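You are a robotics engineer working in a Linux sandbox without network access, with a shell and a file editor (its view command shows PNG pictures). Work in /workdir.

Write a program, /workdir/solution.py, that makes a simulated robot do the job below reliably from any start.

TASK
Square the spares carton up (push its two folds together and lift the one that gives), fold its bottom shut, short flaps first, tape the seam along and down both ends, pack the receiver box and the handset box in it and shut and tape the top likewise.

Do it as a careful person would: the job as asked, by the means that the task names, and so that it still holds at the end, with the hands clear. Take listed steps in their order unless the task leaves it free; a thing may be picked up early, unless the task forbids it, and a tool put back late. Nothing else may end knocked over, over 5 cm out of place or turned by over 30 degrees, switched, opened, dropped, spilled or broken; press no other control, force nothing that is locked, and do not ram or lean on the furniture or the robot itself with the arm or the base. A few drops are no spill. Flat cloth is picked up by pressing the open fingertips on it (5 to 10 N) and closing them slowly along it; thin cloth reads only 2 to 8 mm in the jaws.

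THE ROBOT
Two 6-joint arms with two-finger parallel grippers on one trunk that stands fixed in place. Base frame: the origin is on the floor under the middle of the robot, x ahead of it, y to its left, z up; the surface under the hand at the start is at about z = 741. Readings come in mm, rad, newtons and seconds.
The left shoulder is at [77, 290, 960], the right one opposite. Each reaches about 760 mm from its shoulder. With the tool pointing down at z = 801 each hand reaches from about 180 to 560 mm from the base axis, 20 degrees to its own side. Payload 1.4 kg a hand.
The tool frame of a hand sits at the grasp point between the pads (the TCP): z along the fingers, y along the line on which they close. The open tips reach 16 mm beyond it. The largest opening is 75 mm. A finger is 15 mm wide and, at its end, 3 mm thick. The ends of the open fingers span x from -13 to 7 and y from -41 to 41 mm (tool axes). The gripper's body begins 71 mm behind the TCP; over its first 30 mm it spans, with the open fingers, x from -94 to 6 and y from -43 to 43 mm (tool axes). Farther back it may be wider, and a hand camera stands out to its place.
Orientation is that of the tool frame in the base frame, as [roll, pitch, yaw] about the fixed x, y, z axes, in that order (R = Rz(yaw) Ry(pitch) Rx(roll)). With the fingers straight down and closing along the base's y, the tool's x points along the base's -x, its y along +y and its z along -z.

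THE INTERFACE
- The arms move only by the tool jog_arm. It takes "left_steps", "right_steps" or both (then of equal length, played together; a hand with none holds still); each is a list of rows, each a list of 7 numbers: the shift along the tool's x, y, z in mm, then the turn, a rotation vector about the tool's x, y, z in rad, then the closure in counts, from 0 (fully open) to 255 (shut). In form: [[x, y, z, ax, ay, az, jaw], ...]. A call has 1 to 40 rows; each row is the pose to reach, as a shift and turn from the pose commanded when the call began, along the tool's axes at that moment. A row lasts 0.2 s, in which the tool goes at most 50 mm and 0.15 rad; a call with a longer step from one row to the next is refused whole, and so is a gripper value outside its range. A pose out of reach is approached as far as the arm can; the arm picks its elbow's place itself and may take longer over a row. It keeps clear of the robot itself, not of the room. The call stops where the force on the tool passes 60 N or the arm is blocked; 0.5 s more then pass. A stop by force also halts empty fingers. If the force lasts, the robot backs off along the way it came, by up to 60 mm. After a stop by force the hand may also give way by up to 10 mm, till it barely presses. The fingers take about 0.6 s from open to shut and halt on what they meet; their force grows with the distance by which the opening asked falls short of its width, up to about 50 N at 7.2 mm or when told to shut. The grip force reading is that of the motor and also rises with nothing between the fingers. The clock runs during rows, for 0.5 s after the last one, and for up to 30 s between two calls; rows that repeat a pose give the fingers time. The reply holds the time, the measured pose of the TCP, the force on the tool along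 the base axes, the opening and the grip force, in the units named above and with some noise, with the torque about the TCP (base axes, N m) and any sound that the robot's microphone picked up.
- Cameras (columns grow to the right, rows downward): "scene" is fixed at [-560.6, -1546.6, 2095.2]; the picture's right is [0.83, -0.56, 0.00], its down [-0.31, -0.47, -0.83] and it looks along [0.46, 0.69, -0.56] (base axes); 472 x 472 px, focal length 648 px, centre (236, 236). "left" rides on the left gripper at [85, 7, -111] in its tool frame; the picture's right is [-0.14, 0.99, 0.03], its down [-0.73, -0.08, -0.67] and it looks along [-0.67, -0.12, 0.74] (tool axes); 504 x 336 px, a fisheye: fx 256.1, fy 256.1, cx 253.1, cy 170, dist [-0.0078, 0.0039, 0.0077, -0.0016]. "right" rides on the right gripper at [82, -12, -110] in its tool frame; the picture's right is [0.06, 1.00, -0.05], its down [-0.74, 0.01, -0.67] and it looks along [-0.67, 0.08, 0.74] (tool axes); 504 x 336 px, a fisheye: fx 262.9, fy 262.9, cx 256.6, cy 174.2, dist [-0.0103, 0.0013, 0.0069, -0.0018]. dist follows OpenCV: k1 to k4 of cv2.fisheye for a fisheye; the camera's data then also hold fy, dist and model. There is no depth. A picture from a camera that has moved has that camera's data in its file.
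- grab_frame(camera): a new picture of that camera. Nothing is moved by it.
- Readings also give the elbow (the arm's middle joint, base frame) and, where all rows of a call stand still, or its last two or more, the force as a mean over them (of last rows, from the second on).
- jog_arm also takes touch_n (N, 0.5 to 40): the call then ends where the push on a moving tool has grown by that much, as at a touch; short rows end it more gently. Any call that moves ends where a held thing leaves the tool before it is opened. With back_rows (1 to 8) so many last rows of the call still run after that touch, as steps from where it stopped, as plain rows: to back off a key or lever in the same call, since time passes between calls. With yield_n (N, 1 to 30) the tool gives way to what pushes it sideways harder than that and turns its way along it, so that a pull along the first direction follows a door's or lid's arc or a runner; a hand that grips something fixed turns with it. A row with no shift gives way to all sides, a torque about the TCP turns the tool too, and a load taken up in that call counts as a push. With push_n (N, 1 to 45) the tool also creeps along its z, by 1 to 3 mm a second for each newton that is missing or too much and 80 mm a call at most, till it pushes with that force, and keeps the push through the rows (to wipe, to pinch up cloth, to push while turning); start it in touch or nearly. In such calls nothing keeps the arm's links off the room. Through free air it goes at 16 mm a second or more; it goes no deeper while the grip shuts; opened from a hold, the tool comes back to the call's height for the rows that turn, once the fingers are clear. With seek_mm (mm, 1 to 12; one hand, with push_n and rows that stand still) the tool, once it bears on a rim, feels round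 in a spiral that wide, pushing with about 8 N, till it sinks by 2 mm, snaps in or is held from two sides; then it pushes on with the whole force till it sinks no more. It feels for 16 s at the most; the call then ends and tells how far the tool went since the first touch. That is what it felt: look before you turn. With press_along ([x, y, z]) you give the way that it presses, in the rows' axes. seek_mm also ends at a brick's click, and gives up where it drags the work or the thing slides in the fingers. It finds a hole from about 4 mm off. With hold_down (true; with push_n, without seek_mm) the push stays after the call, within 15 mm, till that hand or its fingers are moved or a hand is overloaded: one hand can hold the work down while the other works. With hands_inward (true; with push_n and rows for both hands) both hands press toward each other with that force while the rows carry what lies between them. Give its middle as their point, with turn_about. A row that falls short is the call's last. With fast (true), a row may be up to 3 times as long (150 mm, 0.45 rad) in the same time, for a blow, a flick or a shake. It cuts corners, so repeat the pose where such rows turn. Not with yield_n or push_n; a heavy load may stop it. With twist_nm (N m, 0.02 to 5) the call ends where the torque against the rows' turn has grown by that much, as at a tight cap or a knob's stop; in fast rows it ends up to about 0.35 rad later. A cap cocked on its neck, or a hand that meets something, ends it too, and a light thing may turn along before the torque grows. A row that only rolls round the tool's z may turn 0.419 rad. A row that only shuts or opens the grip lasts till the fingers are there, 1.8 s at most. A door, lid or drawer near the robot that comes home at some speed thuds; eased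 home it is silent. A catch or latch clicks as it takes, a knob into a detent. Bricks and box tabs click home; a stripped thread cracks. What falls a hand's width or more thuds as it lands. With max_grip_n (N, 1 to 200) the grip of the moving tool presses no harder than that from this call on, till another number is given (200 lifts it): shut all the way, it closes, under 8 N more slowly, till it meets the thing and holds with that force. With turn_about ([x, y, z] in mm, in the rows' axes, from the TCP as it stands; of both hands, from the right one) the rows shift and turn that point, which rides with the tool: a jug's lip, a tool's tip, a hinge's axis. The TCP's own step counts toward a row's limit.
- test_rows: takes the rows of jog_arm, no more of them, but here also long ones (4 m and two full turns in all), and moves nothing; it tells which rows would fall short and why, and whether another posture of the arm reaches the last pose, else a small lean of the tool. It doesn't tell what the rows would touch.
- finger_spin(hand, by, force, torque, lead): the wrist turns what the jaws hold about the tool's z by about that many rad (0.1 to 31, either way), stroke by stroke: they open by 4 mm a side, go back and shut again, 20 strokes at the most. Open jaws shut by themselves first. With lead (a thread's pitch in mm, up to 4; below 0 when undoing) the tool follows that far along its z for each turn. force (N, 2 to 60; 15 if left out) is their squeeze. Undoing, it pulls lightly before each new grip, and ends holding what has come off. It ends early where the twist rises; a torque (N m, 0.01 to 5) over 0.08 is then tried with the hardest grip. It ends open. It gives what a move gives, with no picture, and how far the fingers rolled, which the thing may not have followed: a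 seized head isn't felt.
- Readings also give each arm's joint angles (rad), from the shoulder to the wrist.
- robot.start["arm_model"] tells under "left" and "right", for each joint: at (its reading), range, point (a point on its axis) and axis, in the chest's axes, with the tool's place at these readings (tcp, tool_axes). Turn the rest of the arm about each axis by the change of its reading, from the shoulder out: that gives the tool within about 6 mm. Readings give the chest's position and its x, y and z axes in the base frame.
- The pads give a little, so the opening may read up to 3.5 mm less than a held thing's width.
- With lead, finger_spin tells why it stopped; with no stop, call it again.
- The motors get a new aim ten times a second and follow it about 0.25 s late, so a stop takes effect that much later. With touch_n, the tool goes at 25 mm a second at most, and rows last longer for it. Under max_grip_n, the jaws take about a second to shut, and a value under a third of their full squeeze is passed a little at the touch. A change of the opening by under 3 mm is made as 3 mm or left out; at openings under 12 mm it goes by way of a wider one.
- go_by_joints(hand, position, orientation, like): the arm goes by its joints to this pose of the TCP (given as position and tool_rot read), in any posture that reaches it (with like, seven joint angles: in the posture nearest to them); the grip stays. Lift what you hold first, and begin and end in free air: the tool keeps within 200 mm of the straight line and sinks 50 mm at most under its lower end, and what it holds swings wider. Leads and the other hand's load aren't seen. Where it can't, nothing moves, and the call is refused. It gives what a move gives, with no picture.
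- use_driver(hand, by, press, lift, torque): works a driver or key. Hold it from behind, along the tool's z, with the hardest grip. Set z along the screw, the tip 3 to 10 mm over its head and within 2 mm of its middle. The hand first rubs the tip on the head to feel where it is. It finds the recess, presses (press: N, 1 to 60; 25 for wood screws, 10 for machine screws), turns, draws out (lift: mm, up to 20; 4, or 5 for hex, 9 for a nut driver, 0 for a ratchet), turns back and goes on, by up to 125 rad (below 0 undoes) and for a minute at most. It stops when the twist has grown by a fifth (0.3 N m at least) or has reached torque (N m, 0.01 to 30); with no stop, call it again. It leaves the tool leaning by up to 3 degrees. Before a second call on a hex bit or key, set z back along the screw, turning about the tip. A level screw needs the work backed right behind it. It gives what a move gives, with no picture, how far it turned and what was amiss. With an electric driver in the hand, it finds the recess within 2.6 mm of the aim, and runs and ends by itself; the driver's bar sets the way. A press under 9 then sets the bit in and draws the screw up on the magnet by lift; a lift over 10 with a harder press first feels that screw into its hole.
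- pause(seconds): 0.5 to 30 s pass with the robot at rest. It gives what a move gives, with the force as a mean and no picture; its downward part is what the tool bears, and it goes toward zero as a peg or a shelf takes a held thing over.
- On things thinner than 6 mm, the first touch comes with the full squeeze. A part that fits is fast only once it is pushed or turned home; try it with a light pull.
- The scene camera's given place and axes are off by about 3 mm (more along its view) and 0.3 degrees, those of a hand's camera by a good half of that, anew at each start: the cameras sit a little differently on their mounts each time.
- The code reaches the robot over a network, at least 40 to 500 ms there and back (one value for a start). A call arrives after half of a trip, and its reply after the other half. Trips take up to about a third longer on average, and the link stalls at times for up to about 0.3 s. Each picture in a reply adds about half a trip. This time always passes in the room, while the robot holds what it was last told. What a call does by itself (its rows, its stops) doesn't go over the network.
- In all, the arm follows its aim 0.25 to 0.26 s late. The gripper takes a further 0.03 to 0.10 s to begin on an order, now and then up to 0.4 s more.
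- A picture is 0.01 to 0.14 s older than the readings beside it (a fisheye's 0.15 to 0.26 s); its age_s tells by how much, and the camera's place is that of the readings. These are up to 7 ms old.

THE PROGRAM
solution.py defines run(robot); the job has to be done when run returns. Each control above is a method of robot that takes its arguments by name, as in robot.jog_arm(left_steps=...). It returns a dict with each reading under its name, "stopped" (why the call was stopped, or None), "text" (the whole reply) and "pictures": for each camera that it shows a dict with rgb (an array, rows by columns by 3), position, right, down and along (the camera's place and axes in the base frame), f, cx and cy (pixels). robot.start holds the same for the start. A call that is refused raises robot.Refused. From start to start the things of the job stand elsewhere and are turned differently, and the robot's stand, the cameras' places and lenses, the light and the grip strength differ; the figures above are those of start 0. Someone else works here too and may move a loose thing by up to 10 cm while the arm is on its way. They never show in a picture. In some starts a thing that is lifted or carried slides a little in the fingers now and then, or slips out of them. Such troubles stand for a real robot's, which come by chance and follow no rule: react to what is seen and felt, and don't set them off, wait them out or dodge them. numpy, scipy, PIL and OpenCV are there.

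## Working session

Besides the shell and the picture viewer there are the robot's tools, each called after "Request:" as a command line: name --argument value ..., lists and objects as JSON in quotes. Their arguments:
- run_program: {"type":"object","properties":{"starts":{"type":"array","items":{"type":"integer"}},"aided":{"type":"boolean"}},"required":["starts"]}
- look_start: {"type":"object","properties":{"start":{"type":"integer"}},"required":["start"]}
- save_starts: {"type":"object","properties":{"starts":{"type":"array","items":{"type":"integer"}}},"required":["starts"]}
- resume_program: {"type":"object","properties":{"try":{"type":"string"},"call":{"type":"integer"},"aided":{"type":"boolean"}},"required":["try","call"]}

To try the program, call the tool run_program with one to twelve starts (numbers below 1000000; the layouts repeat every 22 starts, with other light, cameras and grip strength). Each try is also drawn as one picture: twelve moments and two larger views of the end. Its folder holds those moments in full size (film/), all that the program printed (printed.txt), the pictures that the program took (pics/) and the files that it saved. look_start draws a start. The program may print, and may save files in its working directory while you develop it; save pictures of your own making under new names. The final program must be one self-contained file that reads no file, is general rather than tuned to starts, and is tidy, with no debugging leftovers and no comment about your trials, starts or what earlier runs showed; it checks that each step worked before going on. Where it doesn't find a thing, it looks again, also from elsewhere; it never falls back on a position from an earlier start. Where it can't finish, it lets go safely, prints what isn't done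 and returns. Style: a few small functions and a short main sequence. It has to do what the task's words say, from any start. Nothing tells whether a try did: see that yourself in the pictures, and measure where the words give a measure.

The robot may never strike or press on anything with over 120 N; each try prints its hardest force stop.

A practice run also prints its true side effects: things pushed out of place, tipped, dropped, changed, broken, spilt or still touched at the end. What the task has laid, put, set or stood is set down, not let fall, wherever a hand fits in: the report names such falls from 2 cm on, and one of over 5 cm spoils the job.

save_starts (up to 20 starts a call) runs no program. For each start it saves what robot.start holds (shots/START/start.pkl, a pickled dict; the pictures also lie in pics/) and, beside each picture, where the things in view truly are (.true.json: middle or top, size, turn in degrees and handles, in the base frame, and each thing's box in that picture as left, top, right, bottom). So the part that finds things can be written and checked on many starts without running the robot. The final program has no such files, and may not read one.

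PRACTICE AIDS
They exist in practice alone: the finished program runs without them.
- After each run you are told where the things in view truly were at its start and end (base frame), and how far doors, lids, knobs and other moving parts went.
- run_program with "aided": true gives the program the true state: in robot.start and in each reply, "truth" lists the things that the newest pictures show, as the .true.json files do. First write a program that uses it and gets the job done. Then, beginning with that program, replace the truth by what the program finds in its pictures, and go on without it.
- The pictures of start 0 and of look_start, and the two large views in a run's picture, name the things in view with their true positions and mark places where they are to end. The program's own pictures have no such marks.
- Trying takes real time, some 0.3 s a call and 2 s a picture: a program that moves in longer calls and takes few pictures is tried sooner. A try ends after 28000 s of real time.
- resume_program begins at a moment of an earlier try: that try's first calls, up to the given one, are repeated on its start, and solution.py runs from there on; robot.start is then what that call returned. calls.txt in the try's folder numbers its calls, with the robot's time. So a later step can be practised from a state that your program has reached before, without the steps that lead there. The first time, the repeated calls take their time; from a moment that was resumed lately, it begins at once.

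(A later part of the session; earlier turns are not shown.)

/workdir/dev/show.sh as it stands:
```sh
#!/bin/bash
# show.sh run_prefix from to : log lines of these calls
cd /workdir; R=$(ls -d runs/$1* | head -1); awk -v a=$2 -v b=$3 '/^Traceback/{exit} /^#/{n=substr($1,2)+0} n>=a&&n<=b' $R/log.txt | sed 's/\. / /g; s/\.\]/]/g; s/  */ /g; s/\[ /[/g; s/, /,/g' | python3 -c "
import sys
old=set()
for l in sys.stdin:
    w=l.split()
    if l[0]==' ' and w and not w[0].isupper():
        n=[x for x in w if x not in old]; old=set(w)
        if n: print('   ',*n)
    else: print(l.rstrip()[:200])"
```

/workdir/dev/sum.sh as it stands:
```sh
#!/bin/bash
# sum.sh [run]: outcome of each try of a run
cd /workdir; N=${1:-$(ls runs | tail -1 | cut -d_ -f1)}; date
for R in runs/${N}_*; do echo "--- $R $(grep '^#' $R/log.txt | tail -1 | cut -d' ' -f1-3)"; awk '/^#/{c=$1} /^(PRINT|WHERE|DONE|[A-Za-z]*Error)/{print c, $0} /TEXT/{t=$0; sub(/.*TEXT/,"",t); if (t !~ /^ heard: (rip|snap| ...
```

Request:
run_program --starts '[10,21,25,44,46,49,51,53,55,57,58,61]' --aided true

```text
start 10: the program ran to its end; ended at 1212 s after 465 calls; force stops 0; side effects: none; picture: runs/090_start10/film.png
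truly, at the start (base frame, mm): spares carton middle [491.0, -192.0, 737.0], turned -87.0 degrees; receiver box middle [450.0, 197.0, 755.0], turned -121.0 degrees; spares carton inside top [446.0, -194.0, 809.0], turned -87.0 degrees; handset box middle [440.0, 0.0, 751.0], turned -95.0 degrees; spares carton front bottom flap middle [404.0, -197.0, 737.0], turned to 0.0 degrees (shut 90.0, open 0.0); spares carton back bottom flap middle [412.0, -337.0, 746.0], turned to 0.0 degrees (shut 90.0, open 0.0); spares carton left bottom flap middle [406.0, -167.0, 743.0], turned to 0.0 degrees (shut 90.0, open 0.0); spares carton right bottom flap middle [418.0, -366.0, 739.0], turned to -0.0 degrees (shut 90.0, open 0.0); spares carton back wall middle [499.0, -332.0, 746.0], turned to 178.0 degrees (shut 90.0, open 0.0); spares carton left wall middle [489.0, -162.0, 743.0], turned to 2.0 degrees (shut 90.0, open 0.0); spares carton right wall middle [500.0, -362.0, 739.0], turned to 2.0 degrees (shut 90.0, open 0.0); spares carton left top flap middle [571.0, -157.0, 743.0], turned to 0.0 degrees (shut 90.0, open 0.0); spares carton front top flap middle [577.0, -187.0, 737.0], turned to 0.0 degrees (shut 90.0, open 0.0); spares carton back top flap middle [585.0, -327.0, 746.0], turned to 0.0 degrees (shut 90.0, open 0.0); spares carton right top flap middle [583.0, -357.0, 739.0], turned to -0.0 degrees (shut 90.0, open 0.0)
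truly, at the end (base frame, mm): spares carton middle [512.0, -39.0, 788.0], turned -34.0 degrees; blue tape gun middle [571.0, -631.0, 764.0], turned 46.0 degrees
truly, parts that move: spares carton front bottom flap turns from 90 (shut) to 0 (open) degrees: 0 at the start, -0.8 to 90.4 on the way, 90 at the end; spares carton back bottom flap turns from 90 (shut) to 0 (open) degrees: 0 at the start, 0 to 90.3 on the way, 90 at the end; spares carton left bottom flap turns from 90 (shut) to 0 (open) degrees: 0 at the start, 0 to 149.9 on the way, 89.7 at the end; spares carton right bottom flap turns from 90 (shut) to 0 (open) degrees: -0 at the start, -0 to 149.1 on the way, 89.7 at the end; spares carton back wall turns from 90 (shut) to 0 (open) degrees: 178 at the start, 45 to 178 on the way, 90.9 at the end; spares carton left wall turns from 90 (shut) to 0 (open) degrees: 2 at the start, 2 to 135 on the way, 89.1 at the end; spares carton right wall turns from 90 (shut) to 0 (open) degrees: 2 at the start, 2 to 135 on the way, 89.1 at the end; spares carton left top flap turns from 90 (shut) to 0 (open) degrees: 0 at the start, -73.1 to 153.9 on the way, 93.1 at the end

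start 21: the program ran to its end; ended at 1379 s after 549 calls; force stops 0; side effects: none; picture: runs/090_start21/film.png
truly, at the start (base frame, mm): spares carton middle [469.0, -154.0, 746.0], turned -85.0 degrees; receiver box middle [401.0, 78.0, 762.0], turned -115.0 degrees; spares carton inside top [424.0, -158.0, 817.0], turned -85.0 degrees; handset box middle [555.0, 38.0, 759.0], turned 174.0 degrees; spares carton left bottom flap middle [384.0, -131.0, 752.0], turned to 0.0 degrees (shut 90.0, open 0.0); spares carton front bottom flap middle [383.0, -162.0, 746.0], turned to 0.0 degrees (shut 90.0, open 0.0); spares carton back bottom flap middle [395.0, -301.0, 754.0], turned to 0.0 degrees (shut 90.0, open 0.0); spares carton left wall middle [466.0, -124.0, 752.0], turned to 2.0 degrees (shut 90.0, open 0.0); spares carton right bottom flap middle [402.0, -331.0, 748.0], turned to -0.0 degrees (shut 90.0, open 0.0); spares carton back wall middle [481.0, -294.0, 754.0], turned to 178.0 degrees (shut 90.0, open 0.0); spares carton right wall middle [484.0, -324.0, 748.0], turned to 2.0 degrees (shut 90.0, open 0.0); spares carton left top flap middle [548.0, -117.0, 752.0], turned to 0.0 degrees (shut 90.0, open 0.0); spares carton front top flap middle [555.0, -147.0, 746.0], turned to 0.0 degrees (shut 90.0, open 0.0); spares carton back top flap middle [567.0, -286.0, 754.0], turned to 0.0 degrees (shut 90.0, open 0.0); spares carton right top flap middle [566.0, -316.0, 748.0], turned to -0.0 degrees (shut 90.0, open 0.0)
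truly, at the end (base frame, mm): spares carton middle [508.0, -41.0, 796.0], turned -35.0 degrees; blue tape gun middle [454.0, -607.0, 773.0], turned 50.0 degrees
truly, parts that move: spares carton left bottom flap turns from 90 (shut) to 0 (open) degrees: 0 at the start, 0 to 147.6 on the way, 89.7 at the end; spares carton front bottom flap turns from 90 (shut) to 0 (open) degrees: 0 at the start, -0.9 to 90.4 on the way, 90 at the end; spares carton back bottom flap turns from 90 (shut) to 0 (open) degrees: 0 at the start, 0 to 90.4 on the way, 90 at the end; spares carton left wall turns from 90 (shut) to 0 (open) degrees: 2 at the start, 2 to 135 on the way, 88.1 at the end; spares carton right bottom flap turns from 90 (shut) to 0 (open) degrees: -0 at the start, -0 to 166.3 on the way, 89.7 at the end; spares carton back wall turns from 90 (shut) to 0 (open) degrees: 178 at the start, 45 to 178 on the way, 91.9 at the end; spares carton right wall turns from 90 (shut) to 0 (open) degrees: 2 at the start, 2 to 135 on the way, 88.1 at the end; spares carton left top flap turns from 90 (shut) to 0 (open) degrees: 0 at the start, -80.3 to 150.5 on the way, 90.8 at the end

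start 25: the program ran to its end; ended at 2014 s after 879 calls; force stops 0; side effects: sp handset is still touched; picture: runs/090_start25/film.png
truly, at the start (base frame, mm): spares carton middle [496.0, -247.0, 746.0], turned -101.0 degrees; receiver box middle [484.0, -4.0, 762.0], turned -72.0 degrees; spares carton inside top [452.0, -239.0, 818.0], turned -101.0 degrees; handset box middle [613.0, 4.0, 759.0], turned 144.0 degrees; spares carton front bottom flap middle [411.0, -231.0, 746.0], turned to 0.0 degrees (shut 90.0, open 0.0); spares carton left bottom flap middle [421.0, -202.0, 752.0], turned to 0.0 degrees (shut 90.0, open 0.0); spares carton back bottom flap middle [385.0, -368.0, 755.0], turned to 0.0 degrees (shut 90.0, open 0.0); spares carton right bottom flap middle [383.0, -399.0, 748.0], turned to -0.0 degrees (shut 90.0, open 0.0); spares carton left wall middle [502.0, -217.0, 752.0], turned to 2.0 degrees (shut 90.0, open 0.0); spares carton back wall middle [470.0, -384.0, 755.0], turned to 178.0 degrees (shut 90.0, open 0.0); spares carton left top flap middle [583.0, -233.0, 752.0], turned to 0.0 degrees (shut 90.0, open 0.0); spares carton front top flap middle [581.0, -263.0, 746.0], turned to 0.0 degrees (shut 90.0, open 0.0); spares carton back top flap middle [555.0, -401.0, 755.0], turned to 0.0 degrees (shut 90.0, open 0.0)
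truly, at the end (base frame, mm): spares carton middle [568.0, -71.0, 797.0], turned -115.0 degrees; receiver box middle [490.0, -41.0, 770.0], turned -115.0 degrees; spares carton inside top [503.0, -41.0, 752.0], turned -115.0 degrees; handset box middle [518.0, -51.0, 962.0], turned 65.0 degrees; spares carton front top flap middle [569.0, -72.0, 883.0], turned to -1.1 degrees (shut 90.0, open 0.0); spares carton back top flap middle [439.0, -7.0, 883.0], turned to -0.1 degrees (shut 90.0, open 0.0); spares carton right top flap middle [452.0, -148.0, 874.0], turned to -30.7 degrees (shut 90.0, open 0.0); spares carton left top flap middle [554.0, 68.0, 875.0], turned to -27.7 degrees (shut 90.0, open 0.0); spares carton back wall middle [439.0, -7.0, 797.0], turned to 88.6 degrees (shut 90.0, open 0.0); spares carton right wall middle [460.0, -132.0, 797.0], turned to 91.4 degrees (shut 90.0, open 0.0); spares carton left wall middle [547.0, 53.0, 797.0], turned to 91.4 degrees (shut 90.0, open 0.0); spares carton front bottom flap middle [536.0, -56.0, 746.0], turned to 90.2 degrees (shut 90.0, open 0.0); spares carton right bottom flap middle [476.0, -100.0, 750.0], turned to 89.9 degrees (shut 90.0, open 0.0); spares carton back bottom flap middle [472.0, -22.0, 746.0], turned to 90.2 degrees (shut 90.0, open 0.0); spares carton left bottom flap middle [531.0, 21.0, 750.0], turned to 89.9 degrees (shut 90.0, open 0.0)
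truly, parts that move: spares carton front bottom flap turns from 90 (shut) to 0 (open) degrees: 0 at the start, -8.1 to 90.5 on the way, 90.2 at the end; spares carton left bottom flap turns from 90 (shut) to 0 (open) degrees: 0 at the start, 0 to 150.3 on the way, 89.9 at the end; spares carton back bottom flap turns from 90 (shut) to 0 (open) degrees: 0 at the start, -20.6 to 90.4 on the way, 90.2 at the end; spares carton right bottom flap turns from 90 (shut) to 0 (open) degrees: -0 at the start, -0 to 155.9 on the way, 89.9 at the end; spares carton left wall turns from 90 (shut) to 0 (open) degrees: 2 at the start, 2 to 135 on the way, 91.4 at the end; spares carton back wall turns from 90 (shut) to 0 (open) degrees: 178 at the start, 45 to 178 on the way, 88.6 at the end; spares carton left top flap turns from 90 (shut) to 0 (open) degrees: 0 at the start, -57.5 to 4.1 on the way, -27.7 at the end; spares carton front top flap turns from 90 (shut) to 0 (open) degrees: 0 at the start, -9.6 to 4.7 on the way, -1.1 at the end

start 44: the program ran to its end; ended at 1385 s after 521 calls; force stops 0; side effects: none; picture: runs/090_start44/film.png
truly, at the start (base frame, mm): spares carton middle [463.0, -87.0, 743.0], turned -50.0 degrees; receiver box middle [378.0, 126.0, 759.0], turned 130.0 degrees; spares carton inside top [429.0, -115.0, 814.0], turned -50.0 degrees; handset box middle [335.0, 259.0, 756.0], turned -109.0 degrees; spares carton left bottom flap middle [381.0, -117.0, 749.0], turned to 0.0 degrees (shut 90.0, open 0.0); spares carton front bottom flap middle [397.0, -142.0, 743.0], turned to 0.0 degrees (shut 90.0, open 0.0); spares carton left wall middle [444.0, -64.0, 749.0], turned to 2.0 degrees (shut 90.0, open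 0.0); spares carton back bottom flap middle [487.0, -250.0, 751.0], turned to 0.0 degrees (shut 90.0, open 0.0); spares carton left top flap middle [507.0, -11.0, 749.0], turned to 0.0 degrees (shut 90.0, open 0.0); spares carton front top flap middle [530.0, -32.0, 743.0], turned to 0.0 degrees (shut 90.0, open 0.0); spares carton back wall middle [553.0, -194.0, 751.0], turned to 178.0 degrees (shut 90.0, open 0.0); spares carton back top flap middle [619.0, -139.0, 751.0], turned to 0.0 degrees (shut 90.0, open 0.0); blue tape gun middle [470.0, -513.0, 770.0], turned 56.0 degrees
truly, at the end (base frame, mm): spares carton middle [499.0, -24.0, 793.0], turned -37.0 degrees; blue tape gun middle [471.0, -512.0, 770.0], turned 57.0 degrees
truly, parts that move: spares carton left bottom flap turns from 90 (shut) to 0 (open) degrees: 0 at the start, 0 to 147.5 on the way, 89.7 at the end; spares carton front bottom flap turns from 90 (shut) to 0 (open) degrees: 0 at the start, -0.9 to 90.4 on the way, 90 at the end; spares carton left wall turns from 90 (shut) to 0 (open) degrees: 2 at the start, 2 to 135 on the way, 90 at the end; spares carton back bottom flap turns from 90 (shut) to 0 (open) degrees: 0 at the start, 0 to 90.1 on the way, 90 at the end; spares carton left top flap turns from 90 (shut) to 0 (open) degrees: 0 at the start, -65.2 to 152.3 on the way, 92.1 at the end; spares carton front top flap turns from 90 (shut) to 0 (open) degrees: 0 at the start, -0.8 to 90.3 on the way, 90.3 at the end; spares carton back wall turns from 90 (shut) to 0 (open) degrees: 178 at the start, 45 to 178 on the way, 90 at the end; spares carton back top flap turns from 90 (shut) to 0 (open) degrees: 0 at the start, -0.9 to 90.5 on the way, 90.4 at the end

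start 46: the program ran to its end; ended at 1240 s after 435 calls; force stops 0; side effects: none; picture: runs/090_start46/film.png
truly, at the start (base frame, mm): receiver box middle [329.0, 79.0, 753.0], turned 125.0 degrees; spares carton inside top [493.0, -65.0, 808.0], turned 179.0 degrees; handset box middle [567.0, 162.0, 750.0], turned -49.0 degrees; spares carton back top flap middle [352.0, -194.0, 745.0], turned to 0.0 degrees (shut 90.0, open 0.0); spares carton back wall middle [353.0, -108.0, 745.0], turned to 178.0 degrees (shut 90.0, open 0.0); spares carton front top flap middle [492.0, -196.0, 737.0], turned to 0.0 degrees (shut 90.0, open 0.0); spares carton back bottom flap middle [354.0, -22.0, 745.0], turned to 0.0 degrees (shut 90.0, open 0.0); spares carton right bottom flap middle [324.0, -25.0, 739.0], turned to -0.0 degrees (shut 90.0, open 0.0); spares carton left top flap middle [522.0, -192.0, 743.0], turned to 0.0 degrees (shut 90.0, open 0.0); spares carton left wall middle [523.0, -110.0, 743.0], turned to 2.0 degrees (shut 90.0, open 0.0); spares carton front bottom flap middle [494.0, -23.0, 737.0], turned to 0.0 degrees (shut 90.0, open 0.0); spares carton left bottom flap middle [524.0, -27.0, 743.0], turned to 0.0 degrees (shut 90.0, open 0.0); blue tape gun middle [491.0, -517.0, 764.0], turned 31.0 degrees
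truly, at the end (base frame, mm): spares carton middle [508.0, -32.0, 787.0], turned -38.0 degrees; blue tape gun middle [490.0, -517.0, 764.0], turned 32.0 degrees
truly, parts that move: spares carton back top flap turns from 90 (shut) to 0 (open) degrees: 0 at the start, -0.7 to 90.4 on the way, 90.3 at the end; spares carton back wall turns from 90 (shut) to 0 (open) degrees: 178 at the start, 45 to 178 on the way, 91.8 at the end; spares carton front top flap turns from 90 (shut) to 0 (open) degrees: 0 at the start, -1.3 to 90.4 on the way, 90.4 at the end; spares carton back bottom flap turns from 90 (shut) to 0 (open) degrees: 0 at the start, 0 to 90.4 on the way, 90 at the end; spares carton right bottom flap turns from 90 (shut) to 0 (open) degrees: -0 at the start, -0 to 152.5 on the way, 89.7 at the end; spares carton left top flap turns from 90 (shut) to 0 (open) degrees: 0 at the start, -69.7 to 151 on the way, 91.2 at the end; spares carton left wall turns from 90 (shut) to 0 (open) degrees: 2 at the start, 2 to 135 on the way, 88.2 at the end; spares carton front bottom flap turns from 90 (shut) to 0 (open) degrees: 0 at the start, -0.5 to 90.4 on the way, 90 at the end

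start 49: the program ran to its end; ended at 2159 s after 830 calls; force stops 0; side effects: none; picture: runs/090_start49/film.png
truly, at the start (base frame, mm): spares carton middle [544.0, -252.0, 740.0], turned -98.0 degrees; receiver box middle [484.0, -12.0, 757.0], turned 19.0 degrees; spares carton inside top [500.0, -245.0, 811.0], turned -98.0 degrees; handset box middle [663.0, 89.0, 754.0], turned -134.0 degrees; spares carton back bottom flap middle [439.0, -378.0, 749.0], turned to 0.0 degrees (shut 90.0, open 0.0); spares carton front bottom flap middle [459.0, -240.0, 740.0], turned to 0.0 degrees (shut 90.0, open 0.0); spares carton left bottom flap middle [467.0, -210.0, 746.0], turned to 0.0 degrees (shut 90.0, open 0.0); spares carton right bottom flap middle [439.0, -408.0, 742.0], turned to -0.0 degrees (shut 90.0, open 0.0); spares carton back wall middle [524.0, -390.0, 749.0], turned to 178.0 degrees (shut 90.0, open 0.0); spares carton left wall middle [548.0, -222.0, 746.0], turned to 2.0 degrees (shut 90.0, open 0.0); spares carton back top flap middle [610.0, -402.0, 749.0], turned to 0.0 degrees (shut 90.0, open 0.0); spares carton left top flap middle [630.0, -234.0, 746.0], turned to 0.0 degrees (shut 90.0, open 0.0); spares carton front top flap middle [630.0, -264.0, 740.0], turned to 0.0 degrees (shut 90.0, open 0.0)
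truly, at the end (base frame, mm): spares carton middle [513.0, -40.0, 790.0], turned -37.0 degrees; blue tape gun middle [640.0, -655.0, 767.0], turned -19.0 degrees
truly, parts that move: spares carton back bottom flap turns from 90 (shut) to 0 (open) degrees: 0 at the start, 0 to 90.5 on the way, 90 at the end; spares carton front bottom flap turns from 90 (shut) to 0 (open) degrees: 0 at the start, -0.8 to 90.6 on the way, 90 at the end; spares carton left bottom flap turns from 90 (shut) to 0 (open) degrees: 0 at the start, 0 to 154.9 on the way, 89.7 at the end; spares carton right bottom flap turns from 90 (shut) to 0 (open) degrees: -0 at the start, -0 to 156.5 on the way, 89.7 at the end; spares carton back wall turns from 90 (shut) to 0 (open) degrees: 178 at the start, 45 to 178 on the way, 90.8 at the end; spares carton left wall turns from 90 (shut) to 0 (open) degrees: 2 at the start, 2 to 135 on the way, 89.2 at the end; spares carton back top flap turns from 90 (shut) to 0 (open) degrees: 0 at the start, -2.4 to 90.4 on the way, 90.3 at the end; spares carton left top flap turns from 90 (shut) to 0 (open) degrees: 0 at the start, -83.1 to 137.9 on the way, 90 at the end

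start 51: the program ran to its end; ended at 1265 s after 428 calls; force stops 0; side effects: none; picture: runs/090_start51/film.png
truly, at the start (base frame, mm): spares carton middle [390.0, -77.0, 741.0], turned -94.0 degrees; receiver box middle [427.0, 192.0, 757.0], turned -82.0 degrees; spares carton inside top [346.0, -74.0, 813.0], turned -94.0 degrees; handset box middle [577.0, 160.0, 754.0], turned -27.0 degrees; spares carton back wall middle [380.0, -216.0, 750.0], turned to 178.0 degrees (shut 90.0, open 0.0); spares carton back bottom flap middle [294.0, -210.0, 750.0], turned to 0.0 degrees (shut 90.0, open 0.0); spares carton back top flap middle [466.0, -222.0, 750.0], turned to 0.0 degrees (shut 90.0, open 0.0); spares carton front bottom flap middle [304.0, -71.0, 741.0], turned to 0.0 degrees (shut 90.0, open 0.0); spares carton left wall middle [392.0, -47.0, 747.0], turned to 2.0 degrees (shut 90.0, open 0.0); spares carton left bottom flap middle [310.0, -41.0, 747.0], turned to 0.0 degrees (shut 90.0, open 0.0); spares carton front top flap middle [476.0, -83.0, 741.0], turned to 0.0 degrees (shut 90.0, open 0.0); spares carton left top flap middle [475.0, -53.0, 747.0], turned to 0.0 degrees (shut 90.0, open 0.0)
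truly, at the end (base frame, mm): spares carton middle [505.0, -32.0, 792.0], turned -36.0 degrees; blue tape gun middle [594.0, -574.0, 768.0], turned 46.0 degrees
truly, parts that move: spares carton back wall turns from 90 (shut) to 0 (open) degrees: 178 at the start, 45 to 178 on the way, 91.9 at the end; spares carton back bottom flap turns from 90 (shut) to 0 (open) degrees: 0 at the start, 0 to 90.4 on the way, 90 at the end; spares carton back top flap turns from 90 (shut) to 0 (open) degrees: 0 at the start, -1 to 90.4 on the way, 90.3 at the end; spares carton front bottom flap turns from 90 (shut) to 0 (open) degrees: 0 at the start, -0.7 to 90.4 on the way, 90 at the end; spares carton left wall turns from 90 (shut) to 0 (open) degrees: 2 at the start, 2 to 135 on the way, 88.1 at the end; spares carton left bottom flap turns from 90 (shut) to 0 (open) degrees: 0 at the start, 0 to 149.7 on the way, 89.7 at the end; spares carton front top flap turns from 90 (shut) to 0 (open) degrees: 0 at the start, -0.5 to 90.4 on the way, 90.4 at the end; spares carton left top flap turns from 90 (shut) to 0 (open) degrees: 0 at the start, -75.6 to 150.6 on the way, 91 at the end

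start 53: the program ran to its end; ended at 1584 s after 608 calls; force stops 0; side effects: none; picture: runs/090_start53/film.png
truly, at the start (base frame, mm): spares carton middle [450.0, -85.0, 744.0], turned -69.0 degrees; receiver box middle [386.0, 134.0, 759.0], turned -41.0 degrees; spares carton inside top [408.0, -101.0, 816.0], turned -69.0 degrees; handset box middle [598.0, 100.0, 756.0], turned 53.0 degrees; spares carton front bottom flap middle [369.0, -116.0, 744.0], turned to 0.0 degrees (shut 90.0, open 0.0); spares carton left bottom flap middle [362.0, -87.0, 750.0], turned to 0.0 degrees (shut 90.0, open 0.0); spares carton back bottom flap middle [420.0, -247.0, 753.0], turned to 0.0 degrees (shut 90.0, open 0.0); spares carton left wall middle [439.0, -57.0, 750.0], turned to 2.0 degrees (shut 90.0, open 0.0); spares carton back wall middle [501.0, -215.0, 753.0], turned to 178.0 degrees (shut 90.0, open 0.0); spares carton left top flap middle [515.0, -27.0, 750.0], turned to 0.0 degrees (shut 90.0, open 0.0); spares carton front top flap middle [530.0, -53.0, 744.0], turned to 0.0 degrees (shut 90.0, open 0.0); spares carton back top flap middle [581.0, -184.0, 753.0], turned to 0.0 degrees (shut 90.0, open 0.0); blue tape gun middle [591.0, -473.0, 771.0], turned -16.0 degrees
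truly, at the end (base frame, mm): spares carton middle [508.0, -28.0, 795.0], turned -36.0 degrees; spares carton inside top [466.0, -86.0, 750.0], turned -36.0 degrees; blue tape gun middle [591.0, -473.0, 771.0], turned -16.0 degrees; spares carton back wall middle [429.0, -148.0, 795.0], turned to 92.8 degrees (shut 90.0, open 0.0); spares carton right wall middle [551.0, -148.0, 795.0], turned to 87.2 degrees (shut 90.0, open 0.0); spares carton right top flap middle [521.0, -128.0, 841.0], turned to 90.6 degrees (shut 90.0, open 0.0); spares carton back top flap middle [450.0, -119.0, 845.0], turned to 90.3 degrees (shut 90.0, open 0.0); spares carton front top flap middle [487.0, -57.0, 845.0], turned to 90.4 degrees (shut 90.0, open 0.0); spares carton left top flap middle [416.0, -48.0, 840.0], turned to 93.0 degrees (shut 90.0, open 0.0)
truly, parts that move: spares carton front bottom flap turns from 90 (shut) to 0 (open) degrees: 0 at the start, -0.6 to 90.4 on the way, 90 at the end; spares carton left bottom flap turns from 90 (shut) to 0 (open) degrees: 0 at the start, 0 to 151.8 on the way, 89.7 at the end; spares carton back bottom flap turns from 90 (shut) to 0 (open) degrees: 0 at the start, 0 to 90.4 on the way, 90 at the end; spares carton left wall turns from 90 (shut) to 0 (open) degrees: 2 at the start, 2 to 135 on the way, 87.2 at the end; spares carton back wall turns from 90 (shut) to 0 (open) degrees: 178 at the start, 45 to 178 on the way, 92.8 at the end; spares carton left top flap turns from 90 (shut) to 0 (open) degrees: 0 at the start, -71.8 to 154 on the way, 93 at the end; spares carton front top flap turns from 90 (shut) to 0 (open) degrees: 0 at the start, -1.5 to 90.4 on the way, 90.4 at the end; spares carton back top flap turns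 from 90 (shut) to 0 (open) degrees: 0 at the start, -0.8 to 90.4 on the way, 90.3 at the end

start 55: the program ran to its end; ended at 1269 s after 512 calls; force stops 0; side effects: none; picture: runs/090_start55/film.png
truly, at the start (base frame, mm): receiver box middle [459.0, 185.0, 758.0], turned -13.0 degrees; spares carton inside top [476.0, -117.0, 813.0], turned -122.0 degrees; handset box middle [582.0, 79.0, 755.0], turned 7.0 degrees; spares carton left bottom flap middle [460.0, -72.0, 748.0], turned to 0.0 degrees (shut 90.0, open 0.0); spares carton front bottom flap middle [440.0, -95.0, 742.0], turned to 0.0 degrees (shut 90.0, open 0.0); spares carton right bottom flap middle [353.0, -241.0, 744.0], turned to -0.0 degrees (shut 90.0, open 0.0); spares carton right wall middle [423.0, -285.0, 744.0], turned to 2.0 degrees (shut 90.0, open 0.0); spares carton left wall middle [530.0, -116.0, 748.0], turned to 2.0 degrees (shut 90.0, open 0.0); spares carton back bottom flap middle [366.0, -214.0, 750.0], turned to 0.0 degrees (shut 90.0, open 0.0); spares carton back wall middle [439.0, -259.0, 750.0], turned to 178.0 degrees (shut 90.0, open 0.0); spares carton right top flap middle [493.0, -329.0, 744.0], turned to -0.0 degrees (shut 90.0, open 0.0); spares carton back top flap middle [512.0, -305.0, 750.0], turned to 0.0 degrees (shut 90.0, open 0.0); spares carton left top flap middle [599.0, -159.0, 748.0], turned to 0.0 degrees (shut 90.0, open 0.0)
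truly, at the end (base frame, mm): spares carton middle [507.0, -37.0, 792.0], turned -35.0 degrees; blue tape gun middle [605.0, -515.0, 769.0], turned -10.0 degrees; spares carton back wall middle [427.0, -156.0, 792.0], turned to 91.2 degrees (shut 90.0, open 0.0); spares carton right wall middle [550.0, -155.0, 792.0], turned to 88.8 degrees (shut 90.0, open 0.0); spares carton right top flap middle [521.0, -135.0, 838.0], turned to 91.7 degrees (shut 90.0, open 0.0); spares carton back top flap middle [447.0, -127.0, 843.0], turned to 90.4 degrees (shut 90.0, open 0.0); spares carton back bottom flap middle [447.0, -127.0, 742.0], turned to 90.0 degrees (shut 90.0, open 0.0); spares carton front top flap middle [487.0, -66.0, 843.0], turned to 90.5 degrees (shut 90.0, open 0.0)
truly, parts that move: spares carton left bottom flap turns from 90 (shut) to 0 (open) degrees: 0 at the start, 0 to 151.8 on the way, 89.7 at the end; spares carton front bottom flap turns from 90 (shut) to 0 (open) degrees: 0 at the start, -0.6 to 90.4 on the way, 90 at the end; spares carton right bottom flap turns from 90 (shut) to 0 (open) degrees: -0 at the start, -0 to 154.5 on the way, 89.7 at the end; spares carton right wall turns from 90 (shut) to 0 (open) degrees: 2 at the start, 2 to 135 on the way, 88.8 at the end; spares carton left wall turns from 90 (shut) to 0 (open) degrees: 2 at the start, 2 to 135 on the way, 88.8 at the end; spares carton back bottom flap turns from 90 (shut) to 0 (open) degrees: 0 at the start, 0 to 90.5 on the way, 90 at the end; spares carton back wall turns from 90 (shut) to 0 (open) degrees: 178 at the start, 45 to 178 on the way, 91.2 at the end; spares carton right top flap turns from 90 (shut) to 0 (open) degrees: -0 at the start, -71.4 to 139.2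 on the way, 91.7 at the end

start 57: the program ran to its end; ended at 1277 s after 445 calls; force stops 0; side effects: none; picture: runs/090_start57/film.png
truly, at the start (base frame, mm): spares carton middle [424.0, -281.0, 746.0], turned 25.0 degrees; receiver box middle [518.0, -39.0, 761.0], turned 68.0 degrees; spares carton inside top [442.0, -321.0, 817.0], turned 25.0 degrees; handset box middle [356.0, -39.0, 758.0], turned -100.0 degrees; spares carton left wall middle [396.0, -293.0, 752.0], turned to 2.0 degrees (shut 90.0, open 0.0); spares carton left top flap middle [362.0, -218.0, 752.0], turned to 0.0 degrees (shut 90.0, open 0.0); spares carton left bottom flap middle [431.0, -368.0, 752.0], turned to 0.0 degrees (shut 90.0, open 0.0); spares carton front top flap middle [388.0, -202.0, 746.0], turned to 0.0 degrees (shut 90.0, open 0.0); spares carton front bottom flap middle [460.0, -359.0, 746.0], turned to 0.0 degrees (shut 90.0, open 0.0); spares carton back wall middle [551.0, -222.0, 754.0], turned to 178.0 degrees (shut 90.0, open 0.0); blue tape gun middle [443.0, -619.0, 773.0], turned 30.0 degrees; spares carton back top flap middle [515.0, -144.0, 754.0], turned to 0.0 degrees (shut 90.0, open 0.0); spares carton back bottom flap middle [587.0, -301.0, 754.0], turned to 0.0 degrees (shut 90.0, open 0.0); spares carton right top flap middle [544.0, -135.0, 748.0], turned to -0.0 degrees (shut 90.0, open 0.0)
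truly, at the end (base frame, mm): spares carton middle [510.0, -36.0, 796.0], turned -37.0 degrees; blue tape gun middle [446.0, -623.0, 773.0], turned 30.0 degrees
truly, parts that move: spares carton left wall turns from 90 (shut) to 0 (open) degrees: 2 at the start, 2 to 135 on the way, 88.2 at the end; spares carton left top flap turns from 90 (shut) to 0 (open) degrees: 0 at the start, -76.8 to 150.8 on the way, 91.1 at the end; spares carton left bottom flap turns from 90 (shut) to 0 (open) degrees: 0 at the start, 0 to 149.8 on the way, 89.7 at the end; spares carton front top flap turns from 90 (shut) to 0 (open) degrees: 0 at the start, -1.5 to 90.4 on the way, 90.4 at the end; spares carton front bottom flap turns from 90 (shut) to 0 (open) degrees: 0 at the start, -0.8 to 90.5 on the way, 90 at the end; spares carton back wall turns from 90 (shut) to 0 (open) degrees: 178 at the start, 45 to 178 on the way, 91.8 at the end; spares carton back top flap turns from 90 (shut) to 0 (open) degrees: 0 at the start, -1.4 to 90.5 on the way, 90.4 at the end; spares carton back bottom flap turns from 90 (shut) to 0 (open) degrees: 0 at the start, 0 to 90.4 on the way, 90 at the end

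start 58: the program ran to its end; ended at 1185 s after 433 calls; force stops 0; side effects: none; picture: runs/090_start58/film.png
truly, at the start (base frame, mm): receiver box middle [475.0, 101.0, 751.0], turned -59.0 degrees; spares carton inside top [383.0, -64.0, 806.0], turned -108.0 degrees; handset box middle [638.0, 96.0, 748.0], turned -160.0 degrees; spares carton back wall middle [383.0, -211.0, 743.0], turned to 178.0 degrees (shut 90.0, open 0.0); spares carton back bottom flap middle [300.0, -185.0, 743.0], turned to 0.0 degrees (shut 90.0, open 0.0); spares carton right bottom flap middle [295.0, -215.0, 736.0], turned to -0.0 degrees (shut 90.0, open 0.0); spares carton right wall middle [373.0, -240.0, 736.0], turned to 2.0 degrees (shut 90.0, open 0.0); spares carton front bottom flap middle [343.0, -51.0, 734.0], turned to 0.0 degrees (shut 90.0, open 0.0); spares carton back top flap middle [465.0, -237.0, 743.0], turned to 0.0 degrees (shut 90.0, open 0.0); spares carton left bottom flap middle [356.0, -24.0, 740.0], turned to 0.0 degrees (shut 90.0, open 0.0); spares carton left wall middle [434.0, -49.0, 740.0], turned to 2.0 degrees (shut 90.0, open 0.0); spares carton right top flap middle [452.0, -265.0, 736.0], turned to -0.0 degrees (shut 90.0, open 0.0); spares carton front top flap middle [507.0, -104.0, 734.0], turned to 0.0 degrees (shut 90.0, open 0.0); spares carton left top flap middle [513.0, -74.0, 740.0], turned to 0.0 degrees (shut 90.0, open 0.0); blue tape gun middle [472.0, -540.0, 761.0], turned 44.0 degrees
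truly, at the end (base frame, mm): spares carton middle [506.0, -31.0, 785.0], turned -40.0 degrees; blue tape gun middle [478.0, -535.0, 761.0], turned 45.0 degrees
truly, parts that move: spares carton back wall turns from 90 (shut) to 0 (open) degrees: 178 at the start, 45 to 178 on the way, 90.1 at the end; spares carton back bottom flap turns from 90 (shut) to 0 (open) degrees: 0 at the start, 0 to 90.6 on the way, 90 at the end; spares carton right bottom flap turns from 90 (shut) to 0 (open) degrees: -0 at the start, -0 to 152 on the way, 89.7 at the end; spares carton right wall turns from 90 (shut) to 0 (open) degrees: 2 at the start, 2 to 135 on the way, 89.9 at the end; spares carton front bottom flap turns from 90 (shut) to 0 (open) degrees: 0 at the start, -0.9 to 90.8 on the way, 90 at the end; spares carton back top flap turns from 90 (shut) to 0 (open) degrees: 0 at the start, -1.4 to 90.6 on the way, 90.5 at the end; spares carton left bottom flap turns from 90 (shut) to 0 (open) degrees: 0 at the start, 0 to 154 on the way, 89.7 at the end; spares carton left wall turns from 90 (shut) to 0 (open) degrees: 2 at the start, 2 to 135 on the way, 89.9 at the end

start 61: the program ran to its end; ended at 1452 s after 491 calls; force stops 0; side effects: none; picture: runs/090_start61/film.png
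truly, at the start (base frame, mm): spares carton middle [468.0, -112.0, 748.0], turned -122.0 degrees; receiver box middle [656.0, 91.0, 764.0], turned 177.0 degrees; spares carton inside top [430.0, -89.0, 820.0], turned -122.0 degrees; handset box middle [401.0, 180.0, 761.0], turned 81.0 degrees; spares carton back bottom flap middle [321.0, -186.0, 757.0], turned to 0.0 degrees (shut 90.0, open 0.0); spares carton back wall middle [394.0, -231.0, 757.0], turned to 178.0 degrees (shut 90.0, open 0.0); spares carton right bottom flap middle [308.0, -213.0, 750.0], turned to -0.0 degrees (shut 90.0, open 0.0); spares carton back top flap middle [467.0, -277.0, 757.0], turned to 0.0 degrees (shut 90.0, open 0.0); spares carton front bottom flap middle [394.0, -67.0, 748.0], turned to 0.0 degrees (shut 90.0, open 0.0); spares carton left bottom flap middle [413.0, -43.0, 754.0], turned to 0.0 degrees (shut 90.0, open 0.0); spares carton left wall middle [483.0, -87.0, 754.0], turned to 2.0 degrees (shut 90.0, open 0.0); spares carton front top flap middle [541.0, -158.0, 748.0], turned to 0.0 degrees (shut 90.0, open 0.0); spares carton left top flap middle [554.0, -130.0, 754.0], turned to 0.0 degrees (shut 90.0, open 0.0); blue tape gun middle [503.0, -539.0, 775.0], turned 76.0 degrees
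truly, at the end (base frame, mm): spares carton middle [506.0, -33.0, 799.0], turned -34.0 degrees; blue tape gun middle [506.0, -538.0, 775.0], turned 78.0 degrees
truly, parts that move: spares carton back bottom flap turns from 90 (shut) to 0 (open) degrees: 0 at the start, 0 to 90.6 on the way, 90 at the end; spares carton back wall turns from 90 (shut) to 0 (open) degrees: 178 at the start, 45 to 178 on the way, 92.2 at the end; spares carton right bottom flap turns from 90 (shut) to 0 (open) degrees: -0 at the start, -0 to 165.1 on the way, 89.7 at the end; spares carton back top flap turns from 90 (shut) to 0 (open) degrees: 0 at the start, -0.8 to 90.4 on the way, 90.3 at the end; spares carton front bottom flap turns from 90 (shut) to 0 (open) degrees: 0 at the start, -0.8 to 90.4 on the way, 90 at the end; spares carton left bottom flap turns from 90 (shut) to 0 (open) degrees: 0 at the start, 0 to 153.2 on the way, 89.7 at the end; spares carton left wall turns from 90 (shut) to 0 (open) degrees: 2 at the start, 2 to 135 on the way, 87.8 at the end; spares carton front top flap turns from 90 (shut) to 0 (open) degrees: 0 at the start, -1.3 to 90.4 on the way, 90.3 at the end
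```

```bash
cd /workdir && bash dev/sum.sh 090 | cut -c1-200
```

```text
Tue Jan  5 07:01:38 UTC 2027
--- runs/090_start10 #463 release 1211
#463 DONE
--- runs/090_start21 #547 release 1378
#92 PRINT Trouble: the fingers do not get round the tape gun.
#92 WHERE move_gun:carry(rig, right, gun, within_reach(right, gun, spot)) carry:take(rig, hand, thing, lambda: aims()[0]) take:check(hand.off() < 12, f"the fingers do not get round the {t
#150 PRINT Trouble: the fingers do not get round the tape gun.
#150 WHERE move_gun:carry(rig, right, gun, within_reach(right, gun, spot)) carry:take(rig, hand, thing, lambda: aims()[0]) take:check(hand.off() < 12, f"the fingers do not get round the {t
#547 DONE
--- runs/090_start25 #879 lay_in 2014
#175 PRINT Trouble: the short flaps stick.
#175 WHERE fold_three_flaps:fold_short_flaps(rig, top) fold_short_flaps:check(not to_do, "the short flaps stick")
#405 PRINT Trouble: the receiver box does not go in.
#405 WHERE pack:lay_in(rig, box, 2 * before - 1) lay_in:raise Trouble(f"the {box.name} does not go in")
#480 PRINT Trouble: the receiver box does not go in.
#480 WHERE pack:lay_in(rig, box, 2 * before - 1) lay_in:raise Trouble(f"the {box.name} does not go in")
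#579 PRINT Trouble: the handset box does not go in.
#579 WHERE pack:lay_in(rig, box, 2 * before - 1) lay_in:raise Trouble(f"the {box.name} does not go in")
#654 PRINT Trouble: the handset box does not go in.
#654 WHERE pack:lay_in(rig, box, 2 * before - 1) lay_in:raise Trouble(f"the {box.name} does not go in")
#729 PRINT Trouble: the handset box does not go in.
#729 WHERE pack:lay_in(rig, box, 2 * before - 1) lay_in:raise Trouble(f"the {box.name} does not go in")
#804 PRINT Trouble: the handset box does not go in.
#804 WHERE pack:lay_in(rig, box, 2 * before - 1) lay_in:raise Trouble(f"the {box.name} does not go in")
#879 PRINT Trouble: the handset box does not go in.
#879 WHERE pack:lay_in(rig, box, 2 * before - 1) lay_in:raise Trouble(f"the {box.name} does not go in")
#879 RuntimeError: enough
--- runs/090_start44 #519 release 1384
#394 PRINT Trouble: the tape gun has slipped in the fingers.
#394 WHERE tape:lay_tape(rig, top, seat) lay_tape:check(np.linalg.norm(seat_of_gun(rig) - seat) < 3.2, "the ta
#519 DONE
--- runs/090_start46 #433 release 1239
#433 DONE
--- runs/090_start49 #828 release 2158
#57 carry  stopped in row 4 (left hand): the held thing left the tool; the commanded pose is now the measured one
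#58 PRINT Trouble: a move was stopped.
#58 WHERE park:carry(rig, rig.left, box, free_spot(rig, box, near)) carry:rig.move({hand: hand.aim.shifted(70 * Z)})
#120 PRINT Trouble: the fingers do not get round the handset box.
#120 WHERE park:carry(rig, rig.left, box, free_spot(rig, box, near)) carry:take(rig, hand, thing, lambda: aims()[0]) take:check(hand.off() < 12, f"the fingers do not get round the {t
#178 PRINT Trouble: the fingers do not get round the handset box.
#178 WHERE park:carry(rig, rig.left, box, free_spot(rig, box, near)) carry:take(rig, hand, thing, lambda: aims()[0]) take:check(hand.off() < 12, f"the fingers do not get round the {t
#381 tape  stopped in row 7 (right hand): the held thing left the tool; the commanded pose is now the measured one
#382 PRINT Trouble: a move was stopped.
#382 WHERE tape:rig.move({right: [right.aim.shifted(70 * Z), right.aim.shift
#563 lay_in  the left forearm leant on something, up to 5 N
#644 PRINT Trouble: the long flap sticks.
#644 WHERE fold_last_flap:fold_long_flap(rig, top, 1) fold_long_flap:check(folded, "the long flap sticks")
#763 carry  stopped in row 4 (right hand): the held thing left the tool; the commanded pose is now the measured one
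#764 PRINT Trouble: a move was stopped.
#764 WHERE move_gun:carry(rig, right, gun, within_reach(right, gun, spot)) carry:rig.move({hand: hand.aim.shifted(70 * Z)})
#828 DONE
--- runs/090_start51 #426 release 1264
#426 DONE
--- runs/090_start53 #606 release 1583
#389 PRINT Trouble: the tape gun sits badly in the fingers.
#389 WHERE tape:lay_tape(rig, top, seat) lay_tape:check(np.linalg.norm(seat_of_gun(rig) - seat) < 3.2, "the ta seat_of_gun:r = _rih(rig); log('   SEAT', r); return r seat_of_gun:check(clarity > 0.6 an
#489 PRINT Trouble: the tape does not run as it should.
#489 WHERE tape:lay_tape(rig, top, seat) lay_tape:stroke("rip", roller(-115, -42, -55, 5 * u)) stroke:check(sound in rig.heard and right.off() < 22, "the tape doe
#606 DONE
--- runs/090_start55 #510 release 1268
#389 tape  stopped in row 7 (right hand): the held thing left the tool; the commanded pose is now the measured one
#390 PRINT Trouble: a move was stopped.
#390 WHERE tape:rig.move({right: [right.aim.shifted(70 * Z), right.aim.shift
#510 DONE
--- runs/090_start57 #443 release 1276
#443 DONE
--- runs/090_start58 #431 release 1184
#431 DONE
--- runs/090_start61 #489 release 1451
#55 PRINT Trouble: the fingers do not get round the handset box.
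#55 WHERE park:carry(rig, rig.left, box, free_spot(rig, box, near)) carry:take(rig, hand, thing, lambda: aims()[0]) take:check(hand.off() < 12, f"the fingers do not get round the {t
#489 DONE
```

```bash
cd /workdir && bash dev/show.sh 090_start25 380 406 | grep -v see_carton | cut -c1-150; echo ...; bash dev/show.sh 090_start25 548 580 | grep -v see_carton | cut -c1-150
```

```text
#381 carry 1011 R [298 -352 1050] e [-1 1 1] w0
    lT=-28 rT=-31 spa[628,-2,797]y-86t90 rec[675,316,762]y2t0 han[503,320,759]y-177t0 blu[489,-551,773]y50t0
#382 take 1017 L [577 312 863] e [3 0 0] w75
    lW=91 rB=92 rW=91
 SEEN receiver box [682.4 317.4] 0.9 err [7.4 1.4] -1.1 clarity 0.91
#384 take 1019 L [625 316 866] e [1 0 1] w75
#385 take 1022 L [682 317 772] e [1 0 2] w75
#386 take 1025 L [682 317 772] e [2 0 1] w54
    rec[675,317,762]y3t0
#387 carry 1026 L [682 317 842] e [1 1 -7] w54
    rec[676,318,824]y3t1
#388 put 1029 L [495 215 842] e [-1 1 -4] w54
    rec[477,211,832]y2t0
#389 put 1031 L [495 215 770] e [-2 -1 -1] w54
    rec[476,209,764]y2t0
#390 release 1032 L [495 215 772] e [-4 -1 -3] w75
    rec[476,209,762]y2t0
#391 release 1036 L [387 215 863] e [0 1 -2] w75 f [-2 0 2]
 SEEN receiver box [483.8 214.1] -0.1 err [7.8 5.1] -2.1 clarity 0.92
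#393 take 1039 L [424 214 908] e [0 2 0] w75
 SEEN receiver box [482.6 212.8] -0.3 err [6.6 3.8] -2.3 clarity 0.93
#395 take 1041 L [467 213 886] e [-3 -2 1] w75
#396 take 1044 L [483 213 772] e [2 0 1] w75
#397 take 1047 L [483 213 772] e [2 1 0] w54
#398 lay_in 1050 L [483 213 982] e [0 3 4] w54
    rec[476,210,974]y2t4
 SEEN carton [560.5 -8.1] -88.5 err [3.5 -2.6] -2.4 clarity 0.94
#401 lay_in 1060 L [561 -18 982] e [-1 -1 0] w54
    rec[573,-26,970]y-91t33
#402 lay_in 1063 L [561 -18 842] e [-3 0 -3] w54
    rec[574,-23,823]y-88t20
#403 lay_in 1065 L [517 -19 830] e [-1 1 0] w54
    lT=-32 spa[615,-15,807]y-93t92 rec[529,-26,813]y-90t17
#404 lay_in 1067 L [517 -19 781] e [4 -5 20] w54 f [0 -2 -4]
    lT=-42 spa[616,-14,807]y-93t90 rec[535,-31,785]y-90t8
#405 lay_in 1072 L [561 -18 982] e [-2 3 -6] w54
    lT=-28 spa[615,-26,797]y-93t90 rec[570,-20,964]y-87t26
PRINT Trouble: the receiver box does not go in.
WHERE pack:lay_in(rig,box,2 * before - 1) lay_in:raise Trouble(f"the {box.name} does not go in")
    rec[571,-20,964]y-87t26
...
#548 lay_in 1349 L [484 217 982] e [-1 2 -2] w54
    lT=-28 lW=91 rT=-31 rW=91 spa[598,-49,797]y-101t90 rec[476,214,970]y2t4 han[503,320,759]y-177t0
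 SEEN carton [529.9 -34.6] -103.6 err [2.4 -1.6] -2.5 clarity 0.95
#551 lay_in 1357 L [528 -44 982] e [-1 -2 0] w54
    rec[544,-54,968]y-105t30
#552 lay_in 1360 L [528 -44 842] e [0 2 -2] w54
    rec[540,-50,826]y-103t20
#553 lay_in 1362 L [485 -34 830] e [2 -2 -1] w54
    lT=-30 spa[577,-65,799]y-110t91 rec[498,-44,814]y-105t13
#554 lay_in 1364 L [485 -34 781] e [2 -3 16] w54 f [1 -2 -4]
    lT=-37 spa[578,-63,802]y-110t90 rec[499,-45,783]y-104t9
#555 lay_in 1366 L [485 -34 781] e [4 -3 10] w62 f [0 -1 -2]
    lT=-50 spa[572,-68,797]y-112t90 rec[498,-46,770]y-105t0
#556 lay_in 1371 L [528 -44 982] e [-1 0 -5] w62
    lT=-28 spa[566,-70,797]y-115t90 rec[493,-46,770]y-107t0
 SEEN carton [504.3 -41 ] -116.3 err [2.8 -2.5] -1.7 clarity 0.96
 SEEN carton [504.4 -40.6] -116.6 err [2.9 -2.1] -2.0 clarity 0.96
#567 take 1391 L [455 321 908] e [-1 1 -2] w75
    lT=-28 lW=91
 SEEN handset box [512.8 325.7] 1.2 err [9.8 5.7] -1.8 clarity 0.94
#569 take 1393 L [497 325 886] e [-2 1 -1] w75
#570 take 1396 L [513 326 772] e [2 2 -1] w75
#571 take 1399 L [513 326 772] e [2 1 -1] w50
    han[503,322,759]y-177t0
#572 lay_in 1402 L [513 326 982] e [-1 1 4] w50
    han[502,323,972]y-177t6
 SEEN carton [503.7 -40.4] -117.6 err [2.2 -1.9] -3.0 clarity 0.93
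#575 lay_in 1410 L [499 -49 982] e [-2 -3 0] w50
    rW=91 han[512,-57,967]y62t26
#576 lay_in 1413 L [499 -49 842] e [3 -2 4] w50
    han[516,-55,831]y63t16
#577 lay_in 1415 L [538 -70 830] e [-13 5 1] w50 f [5 -3 -3]
    spa[571,-73,796]y-115t85 rec[496,-47,777]y-107t6 han[541,-68,816]y65t21
#578 lay_in 1417 L [538 -70 781] e [-7 0 43] w49 f [8 -5 -13]
    spa[576,-75,795]y-115t78 rec[502,-47,785]y-113t13 han[548,-72,814]y65t23
#579 lay_in 1422 L [499 -49 982] e [-1 2 2] w50
    spa[566,-71,797]y-115t90 rec[494,-43,770]y-114t0 han[513,-49,973]y64t26
PRINT Trouble: the handset box does not go in.
WHERE pack:lay_in(rig,box,2 * before - 1) lay_in:raise Trouble(f"the {box.name} does not go in")
    han[513,-50,974]y64t26
```

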